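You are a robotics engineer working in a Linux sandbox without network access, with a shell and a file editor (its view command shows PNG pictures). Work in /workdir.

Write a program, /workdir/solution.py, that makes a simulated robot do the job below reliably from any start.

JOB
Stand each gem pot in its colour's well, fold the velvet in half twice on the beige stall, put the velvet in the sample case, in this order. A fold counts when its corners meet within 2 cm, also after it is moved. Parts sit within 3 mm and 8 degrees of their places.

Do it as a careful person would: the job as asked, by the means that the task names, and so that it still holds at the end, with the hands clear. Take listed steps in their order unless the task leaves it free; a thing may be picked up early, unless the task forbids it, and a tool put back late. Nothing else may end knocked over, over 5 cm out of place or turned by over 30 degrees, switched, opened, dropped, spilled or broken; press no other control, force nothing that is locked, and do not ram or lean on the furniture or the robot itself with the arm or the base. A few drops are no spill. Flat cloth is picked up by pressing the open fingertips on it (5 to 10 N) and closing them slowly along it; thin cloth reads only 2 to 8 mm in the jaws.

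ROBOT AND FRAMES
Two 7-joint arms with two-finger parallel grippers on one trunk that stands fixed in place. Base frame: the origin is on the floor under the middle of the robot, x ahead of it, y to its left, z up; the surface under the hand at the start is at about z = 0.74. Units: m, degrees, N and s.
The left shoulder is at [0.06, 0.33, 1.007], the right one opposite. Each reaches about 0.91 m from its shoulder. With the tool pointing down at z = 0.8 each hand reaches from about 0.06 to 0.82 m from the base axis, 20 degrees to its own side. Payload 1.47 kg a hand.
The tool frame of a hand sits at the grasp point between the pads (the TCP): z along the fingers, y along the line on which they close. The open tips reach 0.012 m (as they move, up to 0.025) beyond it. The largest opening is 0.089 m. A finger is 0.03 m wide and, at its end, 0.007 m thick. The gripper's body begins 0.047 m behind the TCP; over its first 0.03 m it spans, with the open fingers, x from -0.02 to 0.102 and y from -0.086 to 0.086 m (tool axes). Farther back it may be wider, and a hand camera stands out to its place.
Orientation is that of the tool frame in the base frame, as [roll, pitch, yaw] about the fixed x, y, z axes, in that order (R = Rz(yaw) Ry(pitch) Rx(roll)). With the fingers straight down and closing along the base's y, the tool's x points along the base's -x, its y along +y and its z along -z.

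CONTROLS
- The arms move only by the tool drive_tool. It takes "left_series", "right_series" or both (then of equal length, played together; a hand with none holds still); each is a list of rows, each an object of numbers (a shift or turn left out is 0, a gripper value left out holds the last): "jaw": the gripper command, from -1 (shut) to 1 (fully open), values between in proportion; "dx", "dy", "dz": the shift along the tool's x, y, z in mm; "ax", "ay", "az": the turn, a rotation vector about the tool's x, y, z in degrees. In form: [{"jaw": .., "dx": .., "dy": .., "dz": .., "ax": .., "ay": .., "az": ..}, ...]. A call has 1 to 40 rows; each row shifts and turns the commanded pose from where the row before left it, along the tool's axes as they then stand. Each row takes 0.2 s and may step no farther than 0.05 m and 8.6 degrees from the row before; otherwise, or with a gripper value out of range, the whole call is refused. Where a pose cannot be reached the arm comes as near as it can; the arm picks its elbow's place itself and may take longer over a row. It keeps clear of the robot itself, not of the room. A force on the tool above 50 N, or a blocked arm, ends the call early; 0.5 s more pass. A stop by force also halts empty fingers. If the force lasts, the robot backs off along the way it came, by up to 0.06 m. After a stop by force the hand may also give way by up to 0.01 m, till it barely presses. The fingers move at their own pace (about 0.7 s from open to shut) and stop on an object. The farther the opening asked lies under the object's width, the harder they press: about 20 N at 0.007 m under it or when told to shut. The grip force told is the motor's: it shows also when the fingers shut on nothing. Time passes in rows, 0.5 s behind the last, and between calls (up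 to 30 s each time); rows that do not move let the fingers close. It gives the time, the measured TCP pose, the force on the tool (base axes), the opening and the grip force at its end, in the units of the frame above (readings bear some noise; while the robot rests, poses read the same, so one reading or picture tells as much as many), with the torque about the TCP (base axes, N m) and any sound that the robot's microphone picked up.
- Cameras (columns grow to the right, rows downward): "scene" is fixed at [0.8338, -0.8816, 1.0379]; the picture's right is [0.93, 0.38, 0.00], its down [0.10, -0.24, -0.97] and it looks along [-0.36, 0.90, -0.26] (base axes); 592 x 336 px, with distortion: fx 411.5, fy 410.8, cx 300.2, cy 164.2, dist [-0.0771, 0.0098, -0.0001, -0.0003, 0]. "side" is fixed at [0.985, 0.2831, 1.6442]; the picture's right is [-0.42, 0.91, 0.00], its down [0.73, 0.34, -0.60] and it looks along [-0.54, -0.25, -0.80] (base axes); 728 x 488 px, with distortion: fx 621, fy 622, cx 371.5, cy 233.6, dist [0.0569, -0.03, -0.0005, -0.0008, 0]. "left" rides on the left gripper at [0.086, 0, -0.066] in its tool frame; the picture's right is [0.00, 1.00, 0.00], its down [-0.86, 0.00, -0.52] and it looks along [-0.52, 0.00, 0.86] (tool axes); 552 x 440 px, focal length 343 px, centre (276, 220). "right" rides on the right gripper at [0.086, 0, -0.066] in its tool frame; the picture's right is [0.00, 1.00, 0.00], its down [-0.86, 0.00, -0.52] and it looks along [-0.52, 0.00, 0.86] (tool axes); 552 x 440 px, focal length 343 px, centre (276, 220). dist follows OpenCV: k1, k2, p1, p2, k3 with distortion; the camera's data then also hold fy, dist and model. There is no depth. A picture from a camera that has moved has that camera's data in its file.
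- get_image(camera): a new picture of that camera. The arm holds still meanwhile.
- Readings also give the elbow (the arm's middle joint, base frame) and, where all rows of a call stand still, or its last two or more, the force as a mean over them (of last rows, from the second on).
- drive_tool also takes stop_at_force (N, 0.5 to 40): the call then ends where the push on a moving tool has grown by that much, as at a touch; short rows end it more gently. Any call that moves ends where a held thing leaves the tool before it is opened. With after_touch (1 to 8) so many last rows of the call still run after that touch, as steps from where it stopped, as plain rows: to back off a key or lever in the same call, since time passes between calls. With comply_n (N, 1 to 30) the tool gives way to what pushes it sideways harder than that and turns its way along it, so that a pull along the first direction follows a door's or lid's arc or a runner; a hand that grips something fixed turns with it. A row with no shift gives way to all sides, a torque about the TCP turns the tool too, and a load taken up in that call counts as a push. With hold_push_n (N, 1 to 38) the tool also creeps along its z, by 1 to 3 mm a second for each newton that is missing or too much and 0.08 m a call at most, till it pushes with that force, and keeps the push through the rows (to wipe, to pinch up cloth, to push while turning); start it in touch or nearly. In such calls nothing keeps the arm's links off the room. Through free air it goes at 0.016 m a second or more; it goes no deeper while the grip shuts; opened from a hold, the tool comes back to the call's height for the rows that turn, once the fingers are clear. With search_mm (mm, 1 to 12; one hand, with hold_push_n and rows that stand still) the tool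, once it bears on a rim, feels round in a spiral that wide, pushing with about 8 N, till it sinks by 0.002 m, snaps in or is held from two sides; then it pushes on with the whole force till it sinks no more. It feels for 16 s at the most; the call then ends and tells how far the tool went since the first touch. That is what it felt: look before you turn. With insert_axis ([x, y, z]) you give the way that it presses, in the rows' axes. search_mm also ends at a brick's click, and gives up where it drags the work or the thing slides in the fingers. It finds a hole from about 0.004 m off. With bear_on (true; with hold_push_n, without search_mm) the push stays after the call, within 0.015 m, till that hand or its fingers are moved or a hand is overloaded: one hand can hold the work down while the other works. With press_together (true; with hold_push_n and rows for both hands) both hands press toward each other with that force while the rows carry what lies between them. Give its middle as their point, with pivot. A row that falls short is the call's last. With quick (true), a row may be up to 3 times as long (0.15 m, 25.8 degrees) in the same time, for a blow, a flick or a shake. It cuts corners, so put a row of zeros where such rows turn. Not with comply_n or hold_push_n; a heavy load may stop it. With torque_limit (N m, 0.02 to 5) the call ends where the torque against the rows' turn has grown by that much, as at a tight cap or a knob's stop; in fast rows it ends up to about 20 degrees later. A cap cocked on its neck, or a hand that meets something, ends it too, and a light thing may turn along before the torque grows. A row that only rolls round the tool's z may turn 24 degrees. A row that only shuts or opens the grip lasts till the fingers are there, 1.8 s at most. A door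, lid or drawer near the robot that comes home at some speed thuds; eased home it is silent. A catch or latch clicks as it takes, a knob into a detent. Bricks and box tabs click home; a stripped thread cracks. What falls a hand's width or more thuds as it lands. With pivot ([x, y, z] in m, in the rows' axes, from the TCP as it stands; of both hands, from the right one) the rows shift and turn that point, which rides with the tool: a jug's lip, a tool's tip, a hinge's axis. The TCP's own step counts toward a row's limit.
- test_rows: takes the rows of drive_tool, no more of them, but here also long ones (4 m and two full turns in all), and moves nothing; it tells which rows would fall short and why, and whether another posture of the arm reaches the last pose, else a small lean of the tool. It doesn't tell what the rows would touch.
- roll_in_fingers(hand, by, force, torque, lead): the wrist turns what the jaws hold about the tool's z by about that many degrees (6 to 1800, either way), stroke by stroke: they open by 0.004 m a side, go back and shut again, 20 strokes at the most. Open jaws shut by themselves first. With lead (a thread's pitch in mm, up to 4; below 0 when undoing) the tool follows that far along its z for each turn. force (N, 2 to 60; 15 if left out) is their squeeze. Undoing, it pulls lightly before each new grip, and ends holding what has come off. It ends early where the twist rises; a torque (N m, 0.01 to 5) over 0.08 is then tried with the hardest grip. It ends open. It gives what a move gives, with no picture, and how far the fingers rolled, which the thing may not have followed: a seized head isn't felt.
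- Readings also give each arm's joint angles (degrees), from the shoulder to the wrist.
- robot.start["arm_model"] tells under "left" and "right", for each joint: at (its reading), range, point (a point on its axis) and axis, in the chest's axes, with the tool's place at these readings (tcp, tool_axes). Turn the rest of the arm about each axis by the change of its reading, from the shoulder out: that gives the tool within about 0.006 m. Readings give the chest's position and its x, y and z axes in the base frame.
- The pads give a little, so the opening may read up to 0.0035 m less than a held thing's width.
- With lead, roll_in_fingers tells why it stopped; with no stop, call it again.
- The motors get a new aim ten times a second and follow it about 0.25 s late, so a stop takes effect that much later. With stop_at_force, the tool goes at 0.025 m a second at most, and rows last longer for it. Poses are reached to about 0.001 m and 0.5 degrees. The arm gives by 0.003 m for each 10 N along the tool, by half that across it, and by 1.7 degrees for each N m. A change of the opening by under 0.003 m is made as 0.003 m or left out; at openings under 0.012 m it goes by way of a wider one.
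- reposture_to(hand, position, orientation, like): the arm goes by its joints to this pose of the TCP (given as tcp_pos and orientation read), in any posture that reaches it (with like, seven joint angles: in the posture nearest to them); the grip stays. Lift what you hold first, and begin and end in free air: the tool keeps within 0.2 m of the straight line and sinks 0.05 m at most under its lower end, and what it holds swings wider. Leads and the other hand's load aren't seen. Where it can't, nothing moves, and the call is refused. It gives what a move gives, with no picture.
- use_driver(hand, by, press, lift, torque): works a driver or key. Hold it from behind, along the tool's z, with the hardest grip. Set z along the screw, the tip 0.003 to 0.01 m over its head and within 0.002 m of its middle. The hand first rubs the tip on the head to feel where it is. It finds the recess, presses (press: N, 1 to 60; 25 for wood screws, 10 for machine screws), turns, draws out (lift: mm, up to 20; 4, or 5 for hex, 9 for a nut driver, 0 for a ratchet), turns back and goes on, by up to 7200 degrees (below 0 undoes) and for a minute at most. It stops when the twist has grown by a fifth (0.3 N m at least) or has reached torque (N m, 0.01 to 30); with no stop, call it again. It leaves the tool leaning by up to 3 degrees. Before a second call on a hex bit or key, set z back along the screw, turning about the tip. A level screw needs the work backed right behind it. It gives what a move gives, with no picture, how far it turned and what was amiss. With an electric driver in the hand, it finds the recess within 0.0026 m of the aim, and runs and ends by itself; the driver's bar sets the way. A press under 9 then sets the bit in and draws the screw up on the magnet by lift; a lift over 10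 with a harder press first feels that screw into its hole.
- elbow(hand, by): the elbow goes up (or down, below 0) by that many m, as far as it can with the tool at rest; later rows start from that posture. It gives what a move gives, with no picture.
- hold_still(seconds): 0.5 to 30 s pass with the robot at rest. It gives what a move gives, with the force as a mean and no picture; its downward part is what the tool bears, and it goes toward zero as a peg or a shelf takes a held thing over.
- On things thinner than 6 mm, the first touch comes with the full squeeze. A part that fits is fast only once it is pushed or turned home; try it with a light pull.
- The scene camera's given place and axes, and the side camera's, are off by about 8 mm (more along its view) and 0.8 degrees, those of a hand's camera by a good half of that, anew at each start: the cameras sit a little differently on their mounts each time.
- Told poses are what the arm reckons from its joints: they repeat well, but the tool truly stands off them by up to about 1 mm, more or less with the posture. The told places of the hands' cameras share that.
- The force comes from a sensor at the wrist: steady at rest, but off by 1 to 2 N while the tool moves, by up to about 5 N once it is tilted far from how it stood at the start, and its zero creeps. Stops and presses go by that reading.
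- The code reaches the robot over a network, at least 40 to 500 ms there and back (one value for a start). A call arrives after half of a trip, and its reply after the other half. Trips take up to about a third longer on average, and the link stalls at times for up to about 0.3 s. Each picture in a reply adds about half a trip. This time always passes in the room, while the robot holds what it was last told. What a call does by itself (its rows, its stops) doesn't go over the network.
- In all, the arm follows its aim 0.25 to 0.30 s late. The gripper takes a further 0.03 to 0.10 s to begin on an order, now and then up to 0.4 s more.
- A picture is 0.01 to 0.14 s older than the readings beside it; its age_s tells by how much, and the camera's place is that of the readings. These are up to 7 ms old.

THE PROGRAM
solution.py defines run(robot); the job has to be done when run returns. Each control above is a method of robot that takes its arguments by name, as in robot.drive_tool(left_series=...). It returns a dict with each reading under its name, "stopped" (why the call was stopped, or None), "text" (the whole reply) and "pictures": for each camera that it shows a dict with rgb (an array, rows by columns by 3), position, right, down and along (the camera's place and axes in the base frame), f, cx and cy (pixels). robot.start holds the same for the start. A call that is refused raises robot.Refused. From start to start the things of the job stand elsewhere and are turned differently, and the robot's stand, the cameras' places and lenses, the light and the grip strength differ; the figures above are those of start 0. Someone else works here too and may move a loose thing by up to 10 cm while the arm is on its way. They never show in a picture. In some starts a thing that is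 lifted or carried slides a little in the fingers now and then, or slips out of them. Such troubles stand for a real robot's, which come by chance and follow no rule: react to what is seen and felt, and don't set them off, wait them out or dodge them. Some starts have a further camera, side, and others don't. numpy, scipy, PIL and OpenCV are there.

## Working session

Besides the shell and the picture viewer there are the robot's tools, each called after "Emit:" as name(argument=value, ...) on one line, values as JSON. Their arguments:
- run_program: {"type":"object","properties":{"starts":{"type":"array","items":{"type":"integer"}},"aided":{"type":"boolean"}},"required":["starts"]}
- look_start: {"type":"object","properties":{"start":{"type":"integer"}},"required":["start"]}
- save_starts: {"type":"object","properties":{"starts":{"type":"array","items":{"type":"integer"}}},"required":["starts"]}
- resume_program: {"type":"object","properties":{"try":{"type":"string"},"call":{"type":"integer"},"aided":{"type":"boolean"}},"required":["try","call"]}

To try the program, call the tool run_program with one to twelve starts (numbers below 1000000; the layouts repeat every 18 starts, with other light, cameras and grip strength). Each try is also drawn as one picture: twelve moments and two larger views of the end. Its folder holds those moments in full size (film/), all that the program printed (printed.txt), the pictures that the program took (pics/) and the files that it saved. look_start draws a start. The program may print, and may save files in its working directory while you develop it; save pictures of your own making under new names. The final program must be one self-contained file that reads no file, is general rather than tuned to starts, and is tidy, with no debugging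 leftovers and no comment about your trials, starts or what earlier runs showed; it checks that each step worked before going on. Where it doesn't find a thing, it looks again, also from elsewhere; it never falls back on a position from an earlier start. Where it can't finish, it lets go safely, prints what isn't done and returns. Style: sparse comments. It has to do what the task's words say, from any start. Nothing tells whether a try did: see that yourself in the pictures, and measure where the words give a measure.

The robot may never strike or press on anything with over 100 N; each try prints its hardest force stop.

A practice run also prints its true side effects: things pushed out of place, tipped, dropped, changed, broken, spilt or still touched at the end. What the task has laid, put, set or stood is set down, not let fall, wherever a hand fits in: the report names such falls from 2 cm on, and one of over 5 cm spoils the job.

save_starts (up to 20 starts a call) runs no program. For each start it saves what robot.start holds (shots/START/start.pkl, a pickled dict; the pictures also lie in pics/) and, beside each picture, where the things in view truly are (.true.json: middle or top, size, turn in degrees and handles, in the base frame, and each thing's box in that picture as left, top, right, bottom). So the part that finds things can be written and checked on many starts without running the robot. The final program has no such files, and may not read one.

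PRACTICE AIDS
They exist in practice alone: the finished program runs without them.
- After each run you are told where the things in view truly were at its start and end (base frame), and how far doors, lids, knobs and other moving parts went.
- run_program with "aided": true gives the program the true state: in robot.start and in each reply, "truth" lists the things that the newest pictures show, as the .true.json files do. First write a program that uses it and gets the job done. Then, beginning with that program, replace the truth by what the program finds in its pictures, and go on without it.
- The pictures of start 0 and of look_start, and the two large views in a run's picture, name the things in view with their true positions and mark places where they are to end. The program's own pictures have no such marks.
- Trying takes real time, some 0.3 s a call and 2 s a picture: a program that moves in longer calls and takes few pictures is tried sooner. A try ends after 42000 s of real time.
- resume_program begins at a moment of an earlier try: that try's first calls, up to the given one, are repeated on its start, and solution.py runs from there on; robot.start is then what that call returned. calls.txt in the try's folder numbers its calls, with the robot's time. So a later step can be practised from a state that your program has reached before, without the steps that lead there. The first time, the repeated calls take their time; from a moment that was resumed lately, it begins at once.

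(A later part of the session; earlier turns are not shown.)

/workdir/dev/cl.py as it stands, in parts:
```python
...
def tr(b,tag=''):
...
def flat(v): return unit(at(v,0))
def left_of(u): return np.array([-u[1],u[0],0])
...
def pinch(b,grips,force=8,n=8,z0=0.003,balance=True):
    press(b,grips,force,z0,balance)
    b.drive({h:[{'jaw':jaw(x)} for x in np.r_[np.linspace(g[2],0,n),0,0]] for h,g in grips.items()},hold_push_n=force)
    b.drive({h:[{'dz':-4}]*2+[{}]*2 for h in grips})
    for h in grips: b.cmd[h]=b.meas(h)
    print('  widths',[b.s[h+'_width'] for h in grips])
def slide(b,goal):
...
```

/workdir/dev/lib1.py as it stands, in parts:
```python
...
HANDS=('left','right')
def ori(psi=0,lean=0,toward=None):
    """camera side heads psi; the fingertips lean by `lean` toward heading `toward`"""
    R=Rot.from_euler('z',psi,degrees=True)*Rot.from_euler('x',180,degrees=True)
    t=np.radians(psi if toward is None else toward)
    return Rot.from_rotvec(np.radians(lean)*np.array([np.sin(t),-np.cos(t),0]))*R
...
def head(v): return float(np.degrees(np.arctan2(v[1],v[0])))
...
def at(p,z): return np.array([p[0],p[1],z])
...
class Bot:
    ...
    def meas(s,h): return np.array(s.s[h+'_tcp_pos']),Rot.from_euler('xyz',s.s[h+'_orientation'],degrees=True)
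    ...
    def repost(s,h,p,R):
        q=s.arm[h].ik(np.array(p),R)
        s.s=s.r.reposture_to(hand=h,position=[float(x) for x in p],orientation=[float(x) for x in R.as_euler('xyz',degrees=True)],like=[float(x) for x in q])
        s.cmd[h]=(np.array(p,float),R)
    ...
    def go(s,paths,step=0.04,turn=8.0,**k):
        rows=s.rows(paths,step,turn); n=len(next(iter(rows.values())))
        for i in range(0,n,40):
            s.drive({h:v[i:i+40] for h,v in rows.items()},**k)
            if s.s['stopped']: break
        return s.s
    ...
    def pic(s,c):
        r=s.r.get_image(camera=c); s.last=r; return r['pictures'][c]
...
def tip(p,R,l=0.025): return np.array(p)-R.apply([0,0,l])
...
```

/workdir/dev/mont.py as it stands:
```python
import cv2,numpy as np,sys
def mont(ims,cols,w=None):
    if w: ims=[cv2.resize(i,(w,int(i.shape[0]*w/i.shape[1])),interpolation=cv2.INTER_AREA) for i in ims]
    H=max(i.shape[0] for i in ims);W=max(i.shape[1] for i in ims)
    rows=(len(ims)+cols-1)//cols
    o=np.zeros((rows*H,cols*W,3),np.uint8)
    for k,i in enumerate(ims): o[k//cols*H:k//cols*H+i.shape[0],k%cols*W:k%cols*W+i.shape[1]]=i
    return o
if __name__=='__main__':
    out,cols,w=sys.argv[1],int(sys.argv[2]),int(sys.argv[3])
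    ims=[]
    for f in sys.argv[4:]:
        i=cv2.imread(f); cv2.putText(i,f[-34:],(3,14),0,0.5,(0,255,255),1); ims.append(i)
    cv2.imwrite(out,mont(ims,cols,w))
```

Emit:
run_program(starts=[7,25,43,61], aided=true)

```text
start 7: the program ran to its end; ended at 53 s after 29 calls; force stops 0; side effects: none; picture: runs/016_start7/film.png
truly, at the start (base frame, m): red gem pot middle [0.553, -0.074, 0.757], turned -138.0 degrees; yellow gem pot middle [0.466, -0.109, 0.757], turned 13.0 degrees; green gem pot middle [0.491, -0.2, 0.757], turned -8.0 degrees; blue gem pot middle [0.371, -0.101, 0.757], turned 75.0 degrees; black gem pot middle [0.612, -0.198, 0.757], turned -77.0 degrees; velvet middle [0.481, 0.211, 0.74], its own corners [[0.383, 0.426, 0.741], [0.272, 0.122, 0.741], [0.573, 0.006, 0.741], [0.684, 0.309, 0.741]], 100% lying open; beige stall top [0.585, -0.04, 0.74], turned -90.0 degrees; sample case top [0.48, -0.355, 0.746], turned -90.0 degrees; sample case middle [0.448, -0.355, 0.755], turned -90.0 degrees
truly, at the end (base frame, m): red gem pot middle [0.553, -0.074, 0.757], turned -138.0 degrees; yellow gem pot middle [0.466, -0.109, 0.757], turned 13.0 degrees; green gem pot middle [0.491, -0.2, 0.757], turned -8.0 degrees; blue gem pot middle [0.371, -0.101, 0.757], turned 75.0 degrees; black gem pot middle [0.612, -0.198, 0.757], turned -77.0 degrees; velvet middle [0.471, 0.123, 0.743], its own corners [[0.431, 0.28, 0.744], [0.404, -0.022, 0.742], [0.384, -0.034, 0.741], [0.398, 0.289, 0.741]], 53% lying open; beige stall top [0.585, -0.04, 0.74], turned -90.0 degrees; sample case top [0.48, -0.355, 0.746], turned -90.0 degrees; sample case middle [0.448, -0.355, 0.755], turned -90.0 degrees; bracelet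 roll middle [0.87, -0.04, 0.776], turned -91.0 degrees; bracelet roll middle [0.87, 0.35, 0.776], turned -89.0 degrees
  T before [[383,426,1],[272,122,1],[573,6,1],[684,309,1]] 0.742 1.0 
  T slid [[391,290,1],[384,-33,1],[707,-45,1],[710,279,1]] 0.742 1.0 
{'n': 0.027, 'e': 0.012, 'slack': 0.004}
  widths [0.0019, 0.0019]
  T pinched [[409,290,1],[401,-33,1],[688,-42,1],[689,281,1]] 0.76 0.93 
  T hung [[384,289,273],[380,-31,273],[379,-35,14],[386,286,18]] 1.043 0.09 
hung t=38.4 
    left [0.3909, 0.2616, 1.0514] err [-2.   0.6  0.4] [-0.1 -0.3  0.2] F [0.1, -0.2, -0.2] w 0.0019 27.7 [ 12. -28.   0. 130.   0.  78. 101.]
    right [0.3879, -0.0046, 1.0518] err [ 0.8 -0.5  0.8] [ 0.2  0.1 -0.1] F [0.2, -0.1, -0.1] w 0.0019 27.9 [ 42.  -4.   2. 107.   0.  76. 136.]
  T half [[575,286,98],[570,-35,97],[391,-38,1],[397,285,1]] 0.867 0.65 
  T down [[493,284,35],[486,-36,35],[391,-38,1],[397,286,1]] 0.804 0.57 
  T down [[435,278,1],[424,-33,2],[384,-34,1],[399,288,1]] 0.767 0.51 
{'left': array([0.44444576, 0.25562646, 0.747     ]), 'right': array([ 0.43953779, -0.00940394,  0.747     ])}
  T opened [[433,280,2],[404,-22,2],[384,-34,1],[398,289,1]] 0.766 0.53 
  T fold1 [[431,280,4],[404,-22,2],[384,-34,1],[398,289,1]] 0.769 0.53

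start 25: the program ran to its end; ended at 53 s after 29 calls; force stops 0; side effects: none; picture: runs/016_start25/film.png
truly, at the start (base frame, m): red gem pot middle [0.553, -0.074, 0.757], turned -138.0 degrees; yellow gem pot middle [0.466, -0.109, 0.757], turned 13.0 degrees; green gem pot middle [0.491, -0.2, 0.757], turned -8.0 degrees; blue gem pot middle [0.371, -0.101, 0.757], turned 75.0 degrees; black gem pot middle [0.612, -0.199, 0.757], turned -77.0 degrees; velvet middle [0.481, 0.211, 0.74], its own corners [[0.383, 0.426, 0.741], [0.272, 0.122, 0.741], [0.573, 0.005, 0.741], [0.684, 0.309, 0.741]], 100% lying open; beige stall top [0.585, -0.04, 0.74], turned -90.0 degrees; sample case top [0.48, -0.355, 0.746], turned -90.0 degrees; sample case middle [0.448, -0.355, 0.755], turned -90.0 degrees
truly, at the end (base frame, m): red gem pot middle [0.553, -0.074, 0.757], turned -138.0 degrees; yellow gem pot middle [0.466, -0.109, 0.757], turned 13.0 degrees; green gem pot middle [0.491, -0.2, 0.757], turned -8.0 degrees; blue gem pot middle [0.371, -0.101, 0.757], turned 75.0 degrees; black gem pot middle [0.612, -0.199, 0.757], turned -77.0 degrees; velvet middle [0.478, 0.114, 0.742], its own corners [[0.432, 0.275, 0.743], [0.407, -0.033, 0.742], [0.381, -0.039, 0.741], [0.407, 0.283, 0.741]], 55% lying open; beige stall top [0.585, -0.04, 0.74], turned -90.0 degrees; sample case top [0.48, -0.355, 0.746], turned -90.0 degrees; sample case middle [0.448, -0.355, 0.755], turned -90.0 degrees; bracelet roll middle [0.87, 0.35, 0.776], turned -89.0 degrees; bracelet roll middle [0.87, -0.04, 0.776], turned -91.0 degrees
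  T before [[383,426,1],[272,122,1],[573,5,1],[684,309,1]] 0.742 1.0 
  T slid [[392,289,1],[388,-34,1],[711,-42,1],[710,281,1]] 0.742 1.0 
{'n': 0.027, 'e': 0.004, 'slack': 0.0}
  widths [0.0015, 0.0015]
  T pinched [[416,283,4],[397,-33,1],[680,-58,1],[703,265,1]] 0.755 0.94 
  T hung [[391,283,294],[374,-34,285],[362,-40,17],[399,280,11]] 1.044 0.12 
hung t=37.1 
    left [0.3909, 0.2615, 1.06] err [-0.8 -0.5  1. ] [-0.1  0.1  0. ] F [0.0, -0.9, 0.1] w 0.0015 22.7 [ 12. -28.  -0. 128.  -0.  80. 101.]
    right [0.3861, -0.0064, 1.0592] err [-2.2  0.6  0.2] [-0.3 -0.2  0.1] F [0.2, 0.6, -0.1] w 0.0015 23.1 [ 44.  -4.   1. 106.  -0.  78. 136.]
  T half [[581,282,117],[564,-36,110],[393,-39,1],[404,284,1]] 0.867 0.65 
  T down [[498,279,52],[481,-36,36],[392,-39,1],[404,284,1]] 0.801 0.58 
  T down [[443,277,7],[418,-36,2],[383,-40,1],[405,283,1]] 0.76 0.53 
{'left': array([0.44296634, 0.25543461, 0.747     ]), 'right': array([ 0.4329785 , -0.01340469,  0.747     ])}
  T opened [[432,275,3],[407,-33,2],[381,-39,1],[407,283,1]] 0.759 0.55 
  T fold1 [[432,275,3],[407,-33,2],[381,-39,1],[407,283,1]] 0.759 0.55

start 43: the program ran to its end; ended at 51 s after 29 calls; force stops 0; side effects: none; picture: runs/016_start43/film.png
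truly, at the start (base frame, m): red gem pot middle [0.553, -0.074, 0.757], turned -138.0 degrees; yellow gem pot middle [0.466, -0.109, 0.757], turned 13.0 degrees; green gem pot middle [0.491, -0.2, 0.757], turned -8.0 degrees; blue gem pot middle [0.371, -0.101, 0.757], turned 75.0 degrees; black gem pot middle [0.612, -0.199, 0.757], turned -77.0 degrees; velvet middle [0.481, 0.211, 0.74], its own corners [[0.383, 0.426, 0.741], [0.272, 0.122, 0.741], [0.573, 0.005, 0.741], [0.684, 0.309, 0.741]], 100% lying open; beige stall top [0.585, -0.04, 0.74], turned -90.0 degrees; sample case top [0.48, -0.355, 0.746], turned -90.0 degrees; sample case middle [0.448, -0.355, 0.755], turned -90.0 degrees
truly, at the end (base frame, m): red gem pot middle [0.553, -0.074, 0.757], turned -138.0 degrees; yellow gem pot middle [0.466, -0.109, 0.757], turned 13.0 degrees; green gem pot middle [0.491, -0.2, 0.757], turned -8.0 degrees; blue gem pot middle [0.371, -0.101, 0.757], turned 75.0 degrees; black gem pot middle [0.612, -0.199, 0.757], turned -77.0 degrees; velvet middle [0.476, 0.12, 0.743], its own corners [[0.447, 0.281, 0.741], [0.452, -0.034, 0.742], [0.393, -0.037, 0.741], [0.404, 0.286, 0.741]], 52% lying open; beige stall top [0.585, -0.04, 0.74], turned -90.0 degrees; sample case top [0.48, -0.355, 0.746], turned -90.0 degrees; sample case middle [0.448, -0.355, 0.755], turned -90.0 degrees; bracelet roll middle [0.87, 0.35, 0.776], turned -89.0 degrees; bracelet roll middle [0.87, -0.04, 0.776], turned -91.0 degrees
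  T before [[383,426,1],[272,122,1],[573,5,1],[684,309,1]] 0.742 1.0 
  T slid [[392,287,1],[388,-36,1],[711,-44,1],[711,279,1]] 0.742 1.0 
{'n': 0.027, 'e': 0.012, 'slack': 0.004}
  widths [0.002, 0.002]
  T pinched [[410,287,1],[405,-36,1],[693,-43,1],[693,280,1]] 0.76 0.95 
  T hung [[385,285,273],[381,-35,273],[373,-38,14],[388,283,20]] 1.043 0.1 
hung t=36.7 
    left [0.3908, 0.2568, 1.0518] err [-0.8 -1.2  0.8] [ 0.2 -0.1  0.1] F [0.1, -0.1, -0.3] w 0.002 27.7 [ 13. -28.  -0. 129.  -0.  78. 102.]
    right [0.387, -0.0074, 1.0514] err [-1.4 -0.4  0.4] [ 0.1  0.1 -0.2] F [0.2, 0.1, -0.2] w 0.002 28.3 [ 42.  -4.   3. 108.   0.  76. 135.]
  T half [[576,284,98],[572,-37,98],[389,-37,1],[403,286,1]] 0.868 0.65 
  T down [[498,282,36],[488,-37,36],[389,-38,1],[403,286,1]] 0.806 0.57 
  T down [[442,276,1],[451,-37,1],[394,-36,1],[404,286,1]] 0.766 0.51 
{'left': array([0.44967576, 0.25431671, 0.747     ]), 'right': array([ 0.43823475, -0.01046099,  0.747     ])}
  T opened [[447,281,1],[452,-34,2],[393,-37,1],[404,286,1]] 0.759 0.52 
  T fold1 [[447,281,1],[452,-34,2],[393,-37,1],[404,286,1]] 0.759 0.52

start 61: the program ran to its end; ended at 58 s after 28 calls; force stops 0; side effects: none; picture: runs/016_start61/film.png
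truly, at the start (base frame, m): red gem pot middle [0.553, -0.074, 0.757], turned -138.0 degrees; yellow gem pot middle [0.466, -0.109, 0.757], turned 13.0 degrees; green gem pot middle [0.491, -0.2, 0.757], turned -8.0 degrees; blue gem pot middle [0.371, -0.101, 0.757], turned 75.0 degrees; black gem pot middle [0.612, -0.199, 0.757], turned -77.0 degrees; velvet middle [0.481, 0.211, 0.74], its own corners [[0.383, 0.426, 0.741], [0.272, 0.122, 0.741], [0.573, 0.005, 0.741], [0.684, 0.309, 0.741]], 100% lying open; beige stall top [0.585, -0.04, 0.74], turned -90.0 degrees; sample case top [0.48, -0.355, 0.746], turned -90.0 degrees; sample case middle [0.448, -0.355, 0.755], turned -90.0 degrees
truly, at the end (base frame, m): red gem pot middle [0.553, -0.074, 0.757], turned -138.0 degrees; yellow gem pot middle [0.465, -0.109, 0.757], turned 13.0 degrees; green gem pot middle [0.491, -0.2, 0.757], turned -8.0 degrees; blue gem pot middle [0.302, -0.093, 0.757], turned 75.0 degrees; black gem pot middle [0.612, -0.199, 0.757], turned -77.0 degrees; velvet middle [0.437, -0.004, 0.755], its own corners [[0.376, -0.043, 0.741], [0.363, -0.104, 0.741], [0.323, -0.074, 0.76], [0.519, 0.124, 0.741]], 29% lying open; beige stall top [0.585, -0.04, 0.74], turned -90.0 degrees; sample case top [0.48, -0.355, 0.746], turned -90.0 degrees; sample case middle [0.448, -0.355, 0.755], turned -90.0 degrees; bracelet roll middle [0.87, -0.04, 0.776], turned -91.0 degrees; bracelet roll middle [0.87, 0.35, 0.776], turned -89.0 degrees
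  T before [[383,426,1],[272,122,1],[573,5,1],[684,309,1]] 0.742 1.0 
  T slid [[391,287,1],[389,-36,1],[712,-43,1],[711,281,1]] 0.741 1.0 
{'n': 0.015, 'e': 0.004, 'slack': 0.0}
  widths [0.0, 0.0017]
  T pinched [[388,280,4],[396,-23,1],[699,-46,2],[704,278,1]] 0.755 1.0 
  T hung [[394,-35,25],[374,-21,282],[365,-136,40],[508,140,1]] 1.045 0.29 
hung t=41.0 
    left [0.3904, 0.2716, 1.0601] err [-0.5 -0.4  1.1] [-0.2  0.2 -0.1] F [-0.2, 0.0, -0.1] w 0.0 22.6 [ 11. -28.  -1. 128.  -0.  80. 100.]
    right [0.3894, -0.0216, 1.0589] err [ 0.3 -0.6 -0.1] [0.1 0.2 0.1] F [0.4, 0.1, -0.2] w 0.0017 27.9 [ 43.  -6.   0. 108.   0.  78. 133.]
  T half [[395,-46,2],[563,-21,106],[346,-85,26],[508,140,1]] 0.869 0.32 
  T down [[394,-46,1],[441,-75,37],[347,-83,29],[508,140,1]] 0.81 0.3 
  T down [[376,-43,1],[361,-119,1],[322,-76,17],[519,124,1]] 0.8 0.29 
{'left': array([0.54568773, 0.12386675, 0.747     ]), 'right': array([ 0.37417427, -0.11369537,  0.747     ])}
  T opened [[376,-43,1],[364,-102,1],[323,-74,19],[519,124,1]] 0.799 0.29 
  T fold1 [[376,-43,1],[363,-104,1],[323,-74,20],[519,124,1]] 0.8 0.29
```

```bash
cd /workdir && python3 dev/mont.py dev/m.png 5 380 $(ls runs/016_start43/pics/*.png | grep -v /000_) $(ls runs/016_start25/pics/*.png | grep -v /000_ | tail -n 6)
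```

```text
(no output)
```

View /workdir/dev/m.png

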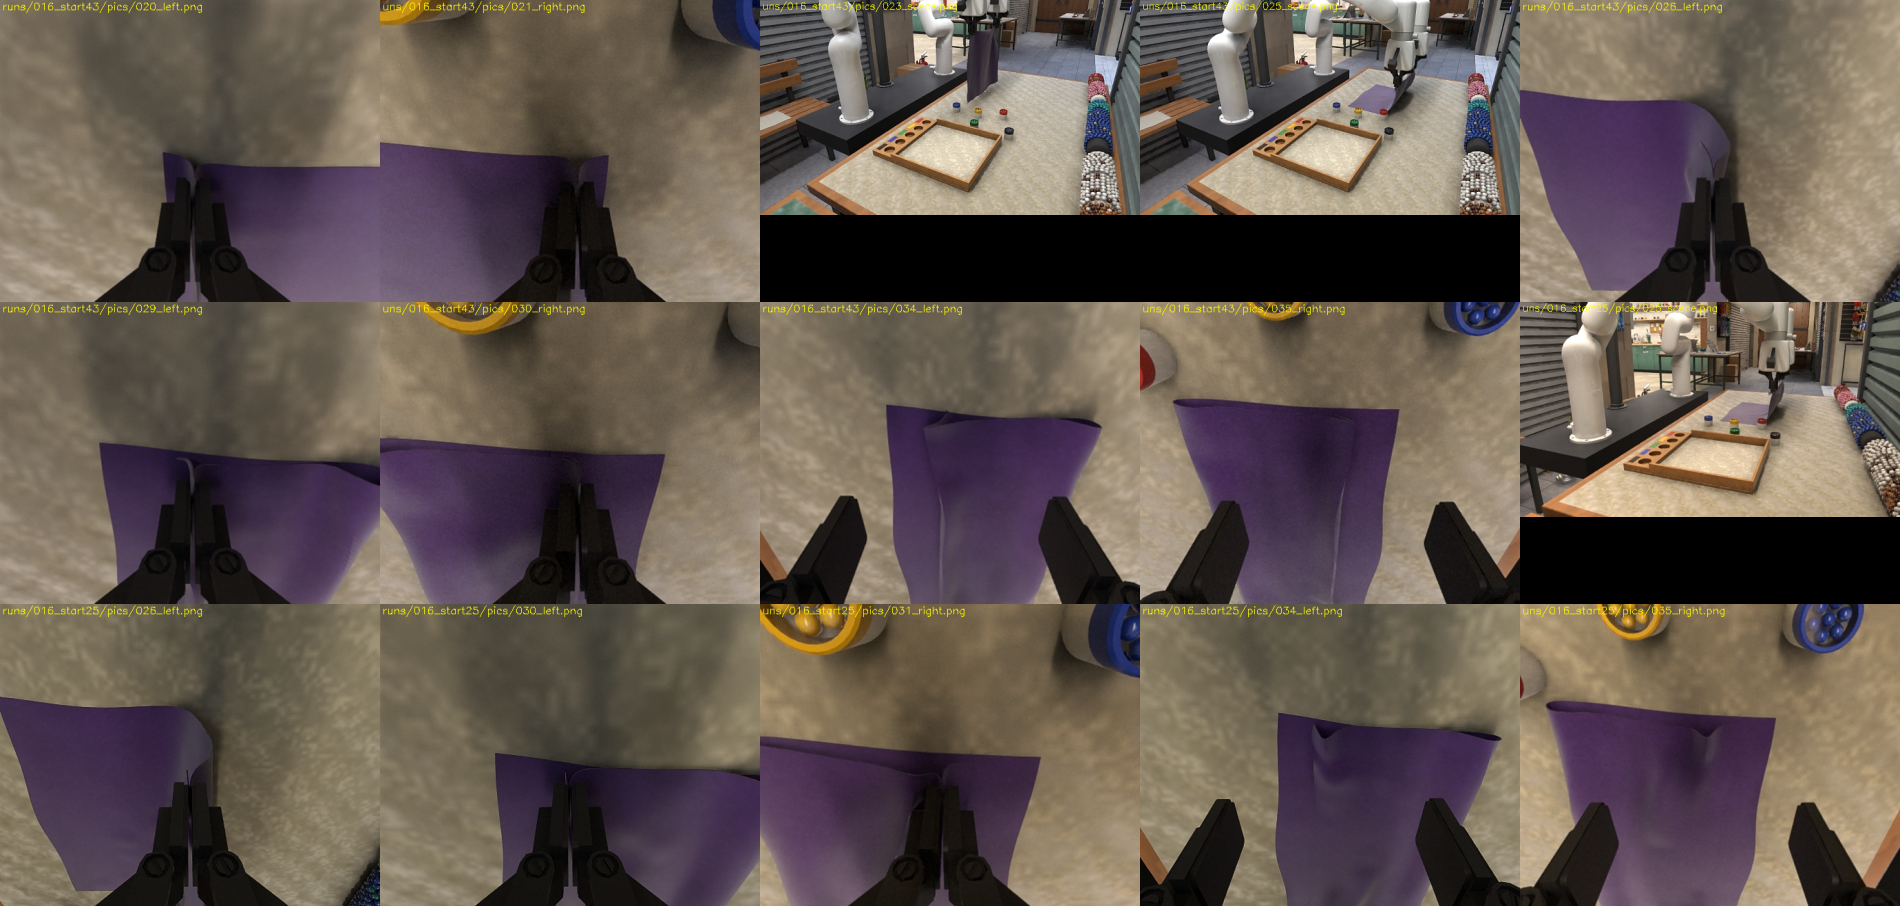

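```bash
cd /workdir && cat > dev/e12.py <<'EOF'
SG={'left':1,'right':-1}
def hanglay(b,g,psi,end,d,turn=0,L=0.162,leg=0.02,lean=30,pics=()):
    """g: pinch points; end: where the crease's middle is to lie; d: drag direction"""
    mid=np.mean(list(g.values()),0); T=Rot.from_euler('z',turn,degrees=True); H=L-leg
    def pose(h,p,z,k=1,ln=0):
        R=ori(psi[h]+turn*k,ln,head(-d)); return tip(at(p+Rot.from_euler('z',turn*k,degrees=True).apply(g[h]-mid),Z+z),R),R
    b.go({h:[pose(h,mid,H+0.025,0)] for h in g},step=0.02); tr(b,'lifted')
    for c in pics: b.pic(c)
    s0=end-(H+0.05)*d
    b.go({h:[pose(h,s0,H+0.025),pose(h,s0+0.02*d,H-0.01),pose(h,s0+0.05*d,H-0.025)] for h in g},step=0.02); tr(b,'touch')
    b.go({h:[pose(h,end-leg*d,0.012,1,lean)] for h in g},step=0.015); tr(b,'laid')
    for c in pics: b.pic(c)
    P={h:pose(h,end-leg*d,0.012,1,lean) for h in g}; sn=np.sin(np.radians(lean))
    b.go({h:[(p+[0,0,sn*x/2],R,x) for x in (0.013,0.013,0.025,0.04)] for h,(p,R) in P.items()})
    b.go({h:[(p+[0,0,.05]+0.04*d,R),(at(p,0.84),ori(psi[h]+turn),0.089)] for h,(p,R) in P.items()},step=0.015); tr(b,'free')
def midfold(b,n,w):
    A,B,C,D=tr(b,None); l,r=(A+D)/2,(B+C)/2; v=flat(l-r)
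    g={'left':l-n*v,'right':r+n*v}; psi={h:head(SG[h]*v) for h in HANDS}
    for h in HANDS: b.repost(h,at(g[h],0.83),ori(psi[h]))
    pinch(b,{h:(g[h],ori(psi[h]),w) for h in HANDS}); tr(b,'pinched')
    hanglay(b,g,psi,np.array([0.56,0.12,0]),np.array([1.,0,0]),90-head(v),leg=w/2,pics=['left'])
    b.pic('left'); b.pic('right')
def midfold2(b,w,f):
    A,B,C,D=tr(b,None); l,r=(A+D)/2,(B+C)/2; v=flat(l-r); u=-left_of(v)
    b.repost('left',[0.47,0.40,0.90],ori(90,25,-90))
    h='right'; g={h:(l+r)/2+f*u}; psi={h:head(u)}
    b.repost(h,at(g[h],0.83),ori(psi[h]))
    pinch(b,{h:(g[h],ori(psi[h]),w)},z0=0.005); tr(b,'pinched2')
    hanglay(b,g,psi,at(g[h],0)*[1,0,0]+[0,0.02,0],np.array([0,-1.,0]),-head(u),leg=w/2,pics=['left','right'])
    b.pic('left'); b.pic('right')
def run(robot):
    b=Bot(robot); rng=np.random.default_rng(int(robot.start['pictures']['scene']['rgb'].sum()))
    slide(b,[0.50,0.12])
    k=dict(n=float(rng.choice([0.03,0.06])),w=float(rng.choice([0.04,0.06]))); print(k)
    midfold(b,**k)
    k=dict(f=float(rng.choice([0.06,0.08])),w=float(rng.choice([0.04,0.06]))); print(k)
    midfold2(b,**k)
EOF
cat dev/lib1.py dev/cl.py dev/e12.py > solution.py
```

```text
(no output)
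```

Emit:
run_program(starts=[7,25,43,61], aided=true)

```text
start 7: the program ran to its end; ended at 75 s after 44 calls; force stops 0; side effects: none; picture: runs/017_start7/film.png
truly, at the start (base frame, m): red gem pot middle [0.553, -0.074, 0.757], turned -138.0 degrees; yellow gem pot middle [0.466, -0.109, 0.757], turned 13.0 degrees; green gem pot middle [0.491, -0.2, 0.757], turned -8.0 degrees; blue gem pot middle [0.371, -0.101, 0.757], turned 75.0 degrees; black gem pot middle [0.612, -0.198, 0.757], turned -77.0 degrees; velvet middle [0.481, 0.211, 0.74], its own corners [[0.383, 0.426, 0.741], [0.272, 0.122, 0.741], [0.573, 0.006, 0.741], [0.684, 0.309, 0.741]], 100% lying open; beige stall top [0.585, -0.04, 0.74], turned -90.0 degrees; sample case top [0.48, -0.355, 0.746], turned -90.0 degrees; sample case middle [0.448, -0.355, 0.755], turned -90.0 degrees
truly, at the end (base frame, m): red gem pot middle [0.553, -0.074, 0.757], turned -138.0 degrees; yellow gem pot middle [0.466, -0.109, 0.757], turned 13.0 degrees; green gem pot middle [0.491, -0.2, 0.757], turned -8.0 degrees; blue gem pot middle [0.371, -0.101, 0.757], turned 75.0 degrees; black gem pot middle [0.612, -0.198, 0.757], turned -77.0 degrees; velvet middle [0.495, 0.127, 0.75], its own corners [[0.399, 0.183, 0.765], [0.417, 0.151, 0.741], [0.514, 0.074, 0.741], [0.512, 0.245, 0.741]], 29% lying open; beige stall top [0.585, -0.04, 0.74], turned -90.0 degrees; sample case top [0.48, -0.355, 0.746], turned -90.0 degrees; bracelet roll middle [0.87, -0.04, 0.776], turned -91.0 degrees; sample case middle [0.448, -0.355, 0.755], turned -90.0 degrees; bracelet roll middle [0.87, 0.35, 0.776], turned -89.0 degrees
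  T before [[383,426,1],[272,122,1],[573,6,1],[684,309,1]] 0.742 1.0 
  T slid [[343,290,1],[339,-34,1],[661,-42,2],[662,281,1]] 0.742 1.0 
{'n': 0.06, 'w': 0.06}
  widths [0.0019, 0.0019]
  T pinched [[378,292,1],[371,-32,1],[624,-50,1],[640,273,1]] 0.78 0.83 
  T lifted [[496,291,39],[475,-30,28],[555,-44,51],[527,266,17]] 0.927 0.14 
  T touch [[388,286,1],[388,-34,1],[445,-44,1],[395,261,1]] 0.875 0.2 
  T laid [[406,285,3],[402,-38,1],[424,-60,1],[400,262,1]] 0.778 0.49 
  T free [[407,284,2],[401,-39,1],[424,-61,1],[400,261,1]] 0.769 0.51 
{'f': 0.08, 'w': 0.04}
  widths [0.0019]
  T pinched2 [[407,265,3],[401,-26,1],[430,-61,1],[401,259,1]] 0.767 0.49 
  T lifted [[409,124,15],[414,83,22],[520,2,1],[516,213,1]] 0.922 0.23 
  T touch [[412,226,1],[415,164,9],[512,77,1],[510,246,1]] 0.872 0.21 
  T laid [[399,182,26],[417,151,1],[514,74,1],[512,245,1]] 0.798 0.28 
  T free [[399,183,25],[417,151,1],[514,74,1],[512,245,1]] 0.799 0.29

start 25: the program ran to its end; ended at 76 s after 41 calls; force stops 0; side effects: none; picture: runs/017_start25/film.png
truly, at the start (base frame, m): red gem pot middle [0.553, -0.074, 0.757], turned -138.0 degrees; yellow gem pot middle [0.466, -0.109, 0.757], turned 13.0 degrees; green gem pot middle [0.491, -0.2, 0.757], turned -8.0 degrees; blue gem pot middle [0.371, -0.101, 0.757], turned 75.0 degrees; black gem pot middle [0.612, -0.199, 0.757], turned -77.0 degrees; velvet middle [0.481, 0.211, 0.74], its own corners [[0.383, 0.426, 0.741], [0.272, 0.122, 0.741], [0.573, 0.005, 0.741], [0.684, 0.309, 0.741]], 100% lying open; beige stall top [0.585, -0.04, 0.74], turned -90.0 degrees; sample case top [0.48, -0.355, 0.746], turned -90.0 degrees; sample case middle [0.448, -0.355, 0.755], turned -90.0 degrees
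truly, at the end (base frame, m): red gem pot middle [0.553, -0.074, 0.757], turned -138.0 degrees; yellow gem pot middle [0.466, -0.109, 0.757], turned 13.0 degrees; green gem pot middle [0.491, -0.2, 0.757], turned -8.0 degrees; blue gem pot middle [0.371, -0.101, 0.757], turned 75.0 degrees; black gem pot middle [0.612, -0.199, 0.757], turned -77.0 degrees; velvet middle [0.48, 0.119, 0.754], its own corners [[0.38, 0.186, 0.741], [0.421, 0.162, 0.745], [0.472, -0.006, 0.741], [0.483, 0.269, 0.741]], 31% lying open; beige stall top [0.585, -0.04, 0.74], turned -90.0 degrees; sample case top [0.48, -0.355, 0.746], turned -90.0 degrees; sample case middle [0.448, -0.355, 0.755], turned -90.0 degrees; bracelet roll middle [0.87, -0.04, 0.776], turned -91.0 degrees; bracelet roll middle [0.87, 0.35, 0.776], turned -89.0 degrees
  T before [[383,426,1],[272,122,1],[573,5,1],[684,309,1]] 0.742 1.0 
  T slid [[344,287,1],[341,-36,1],[663,-43,2],[662,280,1]] 0.742 1.0 
{'n': 0.06, 'w': 0.04}
  widths [0.0015, 0.002]
  T pinched [[382,298,1],[360,-25,1],[645,-40,1],[631,283,1]] 0.764 0.86 
  T lifted [[496,299,48],[486,-22,22],[519,-33,22],[536,254,21]] 0.923 0.13 
  T touch [[398,294,1],[370,-26,1],[388,-39,1],[393,261,1]] 0.873 0.19 
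  T laid [[417,295,2],[397,-28,1],[408,-43,1],[407,275,1]] 0.766 0.5 
  T free [[416,297,2],[398,-26,1],[409,-42,1],[408,276,1]] 0.757 0.53 
{'f': 0.06, 'w': 0.06}
  widths [0.0115]
  T pinched2 [[405,271,2],[397,-1,1],[407,-20,1],[406,262,1]] 0.769 0.46 
  T lifted [[405,151,10],[411,133,29],[408,-20,1],[431,265,1]] 0.915 0.27 
  T touch [[400,205,11],[412,171,2],[470,2,1],[430,280,1]] 0.866 0.28 
  T laid [[380,185,1],[421,162,6],[472,-6,1],[483,269,1]] 0.793 0.3 
  T free [[380,186,1],[421,162,5],[472,-6,1],[483,269,1]] 0.793 0.31

start 43: the program ran to its end; ended at 83 s after 42 calls; force stops 0; side effects: none; picture: runs/017_start43/film.png
truly, at the start (base frame, m): red gem pot middle [0.553, -0.074, 0.757], turned -138.0 degrees; yellow gem pot middle [0.466, -0.109, 0.757], turned 13.0 degrees; green gem pot middle [0.491, -0.2, 0.757], turned -8.0 degrees; blue gem pot middle [0.371, -0.101, 0.757], turned 75.0 degrees; black gem pot middle [0.612, -0.199, 0.757], turned -77.0 degrees; velvet middle [0.481, 0.211, 0.74], its own corners [[0.383, 0.426, 0.741], [0.272, 0.122, 0.741], [0.573, 0.005, 0.741], [0.684, 0.309, 0.741]], 100% lying open; beige stall top [0.585, -0.04, 0.74], turned -90.0 degrees; sample case top [0.48, -0.355, 0.746], turned -90.0 degrees; sample case middle [0.448, -0.355, 0.755], turned -90.0 degrees
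truly, at the end (base frame, m): red gem pot middle [0.553, -0.074, 0.757], turned -138.0 degrees; yellow gem pot middle [0.466, -0.109, 0.757], turned 13.0 degrees; green gem pot middle [0.491, -0.2, 0.757], turned -8.0 degrees; blue gem pot middle [0.371, -0.101, 0.757], turned 75.0 degrees; black gem pot middle [0.612, -0.199, 0.757], turned -77.0 degrees; velvet middle [0.485, 0.083, 0.754], its own corners [[0.408, 0.142, 0.742], [0.442, 0.101, 0.741], [0.48, 0.132, 0.74], [0.427, 0.148, 0.741]], 20% lying open; beige stall top [0.585, -0.04, 0.74], turned -90.0 degrees; sample case top [0.48, -0.355, 0.746], turned -90.0 degrees; bracelet roll middle [0.87, -0.04, 0.776], turned -91.0 degrees; sample case middle [0.448, -0.355, 0.755], turned -90.0 degrees; bracelet roll middle [0.87, 0.35, 0.776], turned -89.0 degrees
  T before [[383,426,1],[272,122,1],[573,5,1],[684,309,1]] 0.742 1.0 
  T slid [[345,291,1],[335,-32,1],[657,-46,1],[663,277,1]] 0.742 1.0 
{'n': 0.06, 'w': 0.06}
  widths [0.002, 0.0025]
  T pinched [[375,291,1],[369,-32,1],[619,-51,1],[638,271,1]] 0.774 0.82 
  T lifted [[475,285,30],[482,-31,28],[546,-40,50],[522,251,11]] 0.926 0.12 
  T touch [[374,285,1],[405,-36,1],[440,-47,2],[386,257,1]] 0.876 0.22 
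  T laid [[402,283,1],[405,-38,1],[481,-45,2],[383,253,1]] 0.783 0.47 
  T free [[402,284,1],[404,-38,1],[480,-45,1],[383,253,1]] 0.76 0.49 
{'f': 0.08, 'w': 0.06}
  widths [0.0025]
  T pinched2 [[400,250,2],[409,-15,1],[488,-26,1],[386,234,1]] 0.786 0.41 
  T lifted [[417,113,40],[442,61,22],[466,121,1],[419,110,39]] 0.925 0.12 spread 68
  T touch [[430,184,0],[434,136,1],[475,177,1],[433,180,1]] 0.874 0.13 spread 58
  T laid [[419,168,1],[441,119,1],[480,149,1],[426,150,1]] 0.785 0.19 spread 64
  T free [[408,142,2],[442,101,1],[480,132,0],[427,148,1]] 0.782 0.2 spread 73

start 61: the program ran to its end; ended at 80 s after 42 calls; force stops 0; side effects: none; picture: runs/017_start61/film.png
truly, at the start (base frame, m): red gem pot middle [0.553, -0.074, 0.757], turned -138.0 degrees; yellow gem pot middle [0.466, -0.109, 0.757], turned 13.0 degrees; green gem pot middle [0.491, -0.2, 0.757], turned -8.0 degrees; blue gem pot middle [0.371, -0.101, 0.757], turned 75.0 degrees; black gem pot middle [0.612, -0.199, 0.757], turned -77.0 degrees; velvet middle [0.481, 0.211, 0.74], its own corners [[0.383, 0.426, 0.741], [0.272, 0.122, 0.741], [0.573, 0.005, 0.741], [0.684, 0.309, 0.741]], 100% lying open; beige stall top [0.585, -0.04, 0.74], turned -90.0 degrees; sample case top [0.48, -0.355, 0.746], turned -90.0 degrees; sample case middle [0.448, -0.355, 0.755], turned -90.0 degrees
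truly, at the end (base frame, m): red gem pot middle [0.553, -0.074, 0.757], turned -138.0 degrees; yellow gem pot middle [0.466, -0.109, 0.757], turned 13.0 degrees; green gem pot middle [0.491, -0.2, 0.757], turned -8.0 degrees; blue gem pot middle [0.371, -0.101, 0.757], turned 75.0 degrees; black gem pot middle [0.612, -0.199, 0.757], turned -77.0 degrees; velvet middle [0.468, 0.102, 0.746], its own corners [[0.368, 0.171, 0.741], [0.394, 0.151, 0.74], [0.405, 0.183, 0.741], [0.392, 0.183, 0.741]], 27% lying open; beige stall top [0.585, -0.04, 0.74], turned -90.0 degrees; sample case top [0.48, -0.355, 0.746], turned -90.0 degrees; sample case middle [0.448, -0.355, 0.755], turned -90.0 degrees; bracelet roll middle [0.87, -0.04, 0.776], turned -91.0 degrees; bracelet roll middle [0.87, 0.35, 0.776], turned -89.0 degrees
  T before [[383,426,1],[272,122,1],[573,5,1],[684,309,1]] 0.742 1.0 
  T slid [[341,287,1],[339,-36,1],[662,-43,1],[660,281,1]] 0.741 1.0 
{'n': 0.03, 'w': 0.04}
  widths [0.002, 0.002]
  T pinched [[357,286,1],[358,-37,1],[644,-42,1],[638,282,1]] 0.759 0.91 
  T lifted [[494,287,24],[493,-36,23],[513,-41,24],[518,275,27]] 0.923 0.09 
  T touch [[383,285,1],[382,-36,1],[394,-45,1],[390,277,1]] 0.873 0.19 
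  T laid [[398,285,2],[399,-39,1],[406,-46,1],[404,275,1]] 0.766 0.51 
  T free [[398,285,2],[399,-39,1],[406,-46,1],[404,275,1]] 0.755 0.53 
{'f': 0.06, 'w': 0.06}
  widths [0.0037]
  T pinched2 [[383,250,1],[397,-4,1],[404,-17,1],[402,256,1]] 0.783 0.44 
  T lifted [[372,149,30],[390,115,30],[407,116,9],[398,116,11]] 0.924 0.08 spread 52
  T touch [[370,213,1],[393,165,1],[405,211,1],[394,212,1]] 0.875 0.16 spread 53
  T laid [[368,171,1],[394,151,0],[405,183,1],[392,183,1]] 0.781 0.25 spread 39
  T free [[368,171,1],[394,151,0],[405,183,1],[392,183,1]] 0.773 0.27 spread 39
```

```bash
cd /workdir && python3 dev/mont.py dev/m.png 5 380 $(ls runs/017_start61/pics/*.png | grep -v /000_) $(ls runs/017_start25/pics/*.png | grep -v /000_ )
```

```text
(no output)
```

View /workdir/dev/m.png

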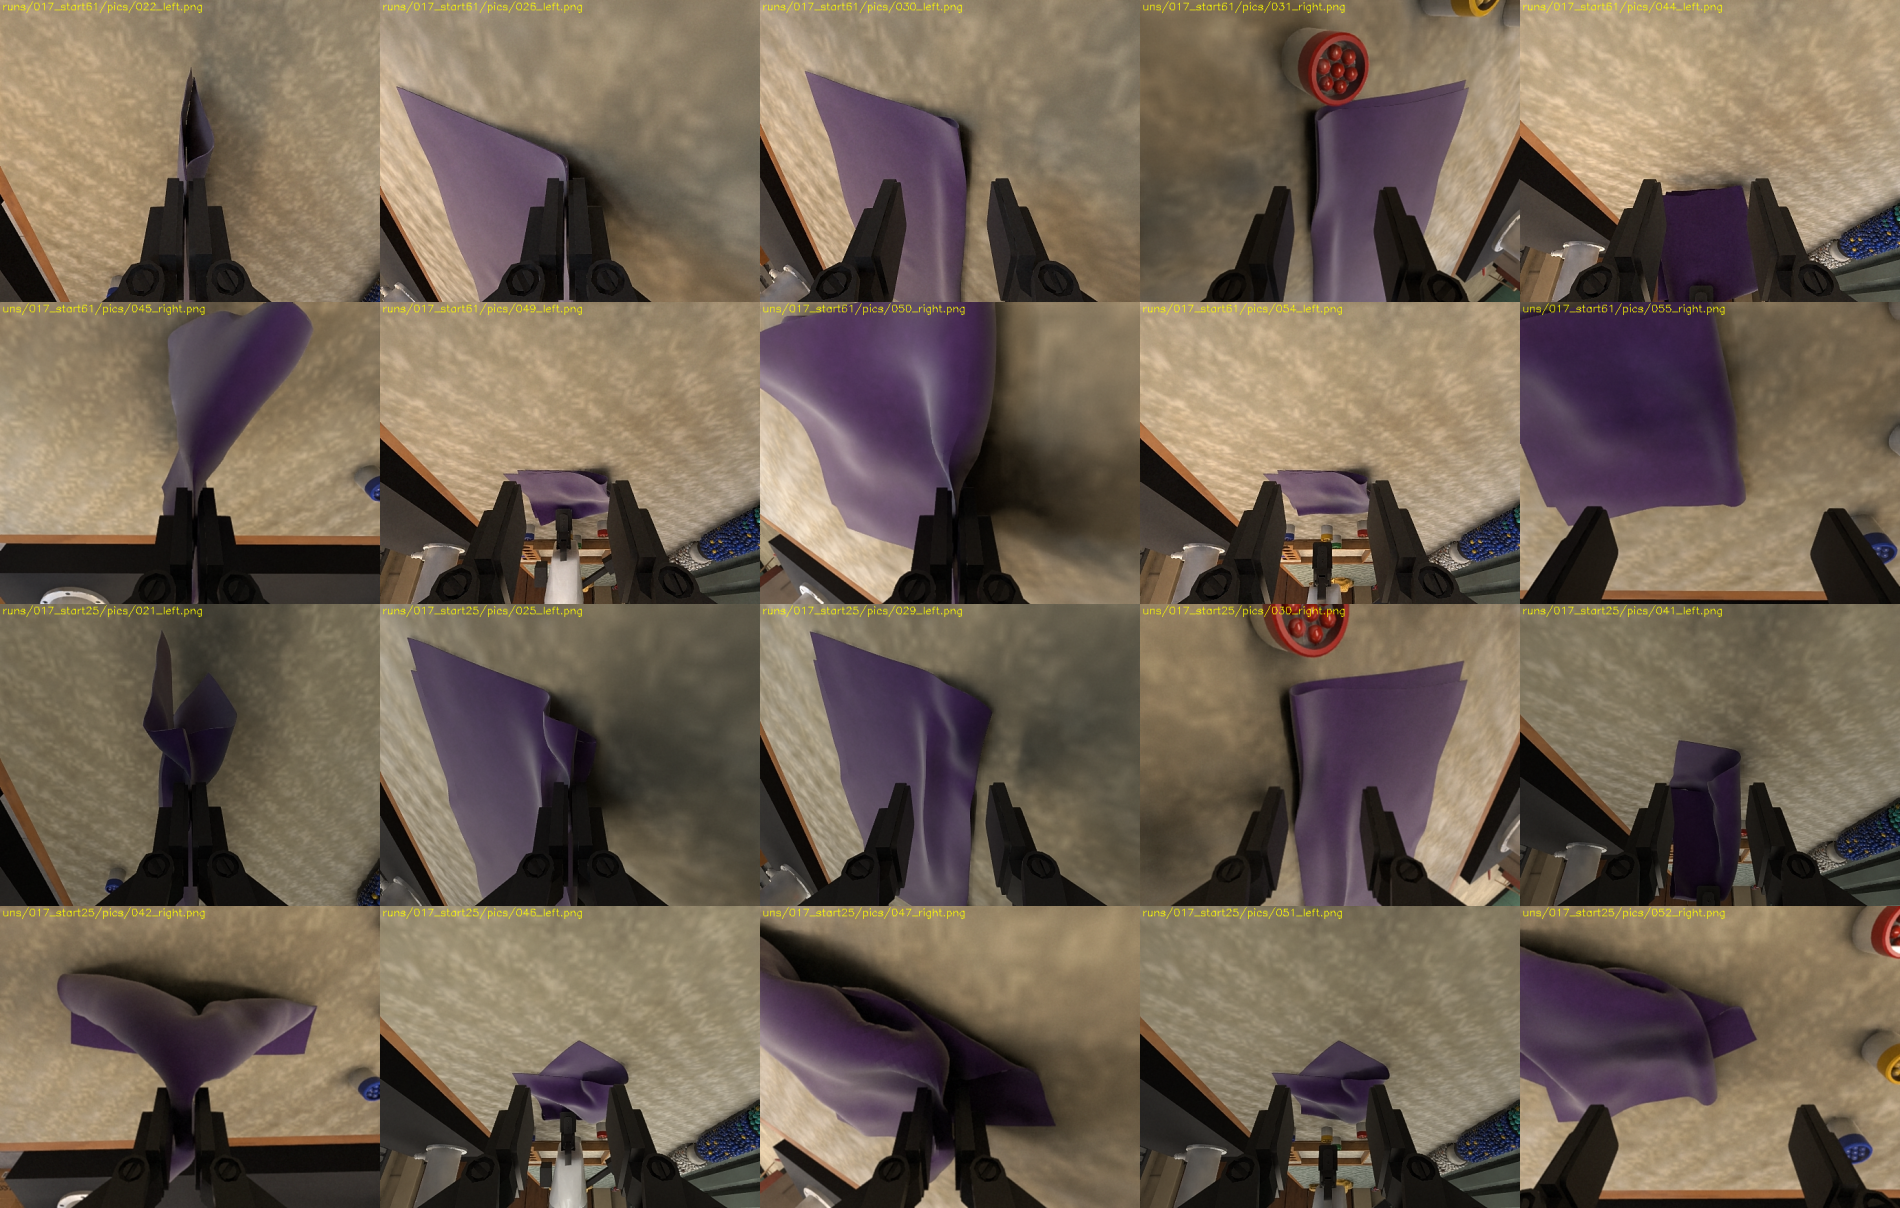

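```bash
cd /workdir && cat runs/017_start61/calls.txt | cut -c1-110 | sed -n 25,40p; cat > dev/e13.py <<'EOF'
def run(robot):
    b=Bot(robot)
    for y0,x0 in ((0.05,0.5),):
      for ll,lr in ((0,0),(10,10),(20,0),(30,0),(15,15)):
        R={'left':ori(90,ll,-90),'right':ori(-90,lr,90)}
        b.repost('left',[x0,y0+0.13,0.88],R['left']); b.repost('right',[x0,y0-0.13,0.88],R['right'])
        b.go({'left':[([x0,y0+0.04,0.88],R['left'],0.04)]*1,'right':[([x0,y0-0.04,0.88],R['right'],0.04)]},step=0.004)
        print(ll,lr,np.round(b.meas('left')[0]-b.meas('right')[0],4),b.s['stopped'])
        if (ll,lr)==(0,0): print(b.s['text'][:600]); b.pic('side'); b.pic('scene')
        for h in HANDS: b.cmd[h]=b.meas(h)
        b.go({'left':[([x0,y0+0.13,0.88],R['left'])],'right':[([x0,y0-0.13,0.88],R['right'])]})
EOF
cat dev/lib1.py dev/cl.py dev/e13.py > solution.py; python3 - <<'EOF'
import json,glob
for i in range(18):
    T=json.load(open(f'/workdir/shots/{i}/pics/000_scene.true.json'))['things']
    print(i,[t['top'][:2] for t in T if t['name']=='sample case' and 'top' in t],[t['centre'][:2] for t in T if t['name']=='velvet'])
EOF
```

```text
25 52.8 s reposture_to
26 54.2 s drive_tool
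27 55.6 s drive_tool
28 57.6 s drive_tool
29 59.7 s drive_tool
30 63.9 s drive_tool
31 65.5 s drive_tool
32 67.8 s drive_tool
33 68.1 s get_image
34 68.5 s get_image
35 71.4 s drive_tool
36 74.6 s drive_tool
37 74.9 s get_image
38 75.3 s get_image
39 77.0 s drive_tool
40 79.6 s drive_tool
0 [[0.63, -0.305]] [[0.636, 0.237]]
1 [[0.48, -0.305]] [[0.49, 0.246]]
2 [[0.53, -0.305]] [[0.549, 0.227]]
3 [[0.63, -0.305]] [[0.672, 0.196]]
4 [[0.53, -0.305]] [[0.501, 0.251]]
5 [[0.48, -0.405]] [[0.428, 0.125]]
6 [[0.48, -0.255]] [[0.493, 0.27]]
7 [[0.48, -0.355]] [[0.481, 0.211]]
8 [[0.48, -0.305]] [[0.508, 0.232]]
9 [[0.53, -0.305]] [[0.461, 0.228]]
10 [[0.53, -0.205]] [[0.495, 0.316]]
11 [[0.58, -0.355]] [[0.598, 0.193]]
12 [[0.43, -0.355]] [[0.459, 0.165]]
13 [[0.48, -0.305]] [[0.43, 0.221]]
14 [[0.48, -0.255]] [[0.469, 0.314]]
15 [[0.43, -0.355]] [[0.403, 0.168]]
16 [[0.63, -0.305]] [[0.617, 0.24]]
17 [[0.58, -0.255]] [[0.574, 0.282]]
```

Emit:
run_program(starts=[0], aided=true)

```text
start 0: the program ran to its end; ended at 59 s after 22 calls; force stops 0; side effects: none; picture: runs/018_start0/film.png
truly, at the start (base frame, m): red gem pot middle [0.438, -0.116, 0.757], turned 13.0 degrees; yellow gem pot middle [0.518, -0.004, 0.757], turned 174.0 degrees; green gem pot middle [0.558, -0.113, 0.757], turned 95.0 degrees; blue gem pot middle [0.67, -0.032, 0.757], turned -133.0 degrees; black gem pot middle [0.489, -0.057, 0.757], turned 158.0 degrees; velvet middle [0.636, 0.237, 0.74], its own corners [[0.438, 0.367, 0.741], [0.506, 0.05, 0.741], [0.823, 0.112, 0.742], [0.755, 0.428, 0.741]], 100% lying open; beige stall top [0.735, 0.01, 0.74], turned -90.0 degrees; sample case top [0.63, -0.305, 0.746], turned -90.0 degrees; sample case middle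 [0.598, -0.305, 0.755], turned -90.0 degrees
truly, at the end (base frame, m): red gem pot middle [0.438, -0.116, 0.757], turned 13.0 degrees; yellow gem pot middle [0.518, -0.004, 0.757], turned 174.0 degrees; green gem pot middle [0.558, -0.113, 0.757], turned 95.0 degrees; blue gem pot middle [0.67, -0.032, 0.757], turned -133.0 degrees; black gem pot middle [0.489, -0.057, 0.757], turned 158.0 degrees; velvet middle [0.636, 0.237, 0.74], its own corners [[0.438, 0.367, 0.741], [0.506, 0.05, 0.741], [0.823, 0.112, 0.742], [0.755, 0.428, 0.741]], 100% lying open; beige stall top [0.735, 0.01, 0.74], turned -90.0 degrees; sample case top [0.63, -0.305, 0.746], turned -90.0 degrees; sample case middle [0.598, -0.305, 0.755], turned -90.0 degrees
0 0 [-0.0012  0.1036 -0.0002] None
time: 17.7
left_tcp_pos: [0.503, 0.1023, 0.878]
left_orientation: [-179.7, 2.2, 90.7]
left_wrist_force: [0.7, 18.5, -0.8]
left_moment: [-1.5, 0.03, -0.22]
left_width: 0.0394
left_grasp_force: 0.2
left_joint angles: [27.2, 10.9, -0.8, 119.2, 2.9, 49.2, 115.2]
left_elbow: [0.1562, 0.2823, 1.2851]
right_tcp_pos: [0.5042, -0.0013, 0.8782]
right_orientation: [-179.8, 2.1, -90.1]
right_wrist_force: [-1.2, -18.5, 0.4]
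right_moment: [1.6, -0.1, 0.34]
right_width: 0.0405
right_grasp_force: 0.1
right_joint angles: [32.5, 20.0, 3.8, 106.6, 0.4, 52.0, 126.0]
right_elbow: [0.1838, -0.2469, 1.2639]
left joi
10 10 [-0.0003  0.0786  0.0007] None
20 0 [0.0001 0.0799 0.0011] None
30 0 [ 0.0006  0.0792 -0.0006] None
15 15 [0.     0.0789 0.    ] None
```

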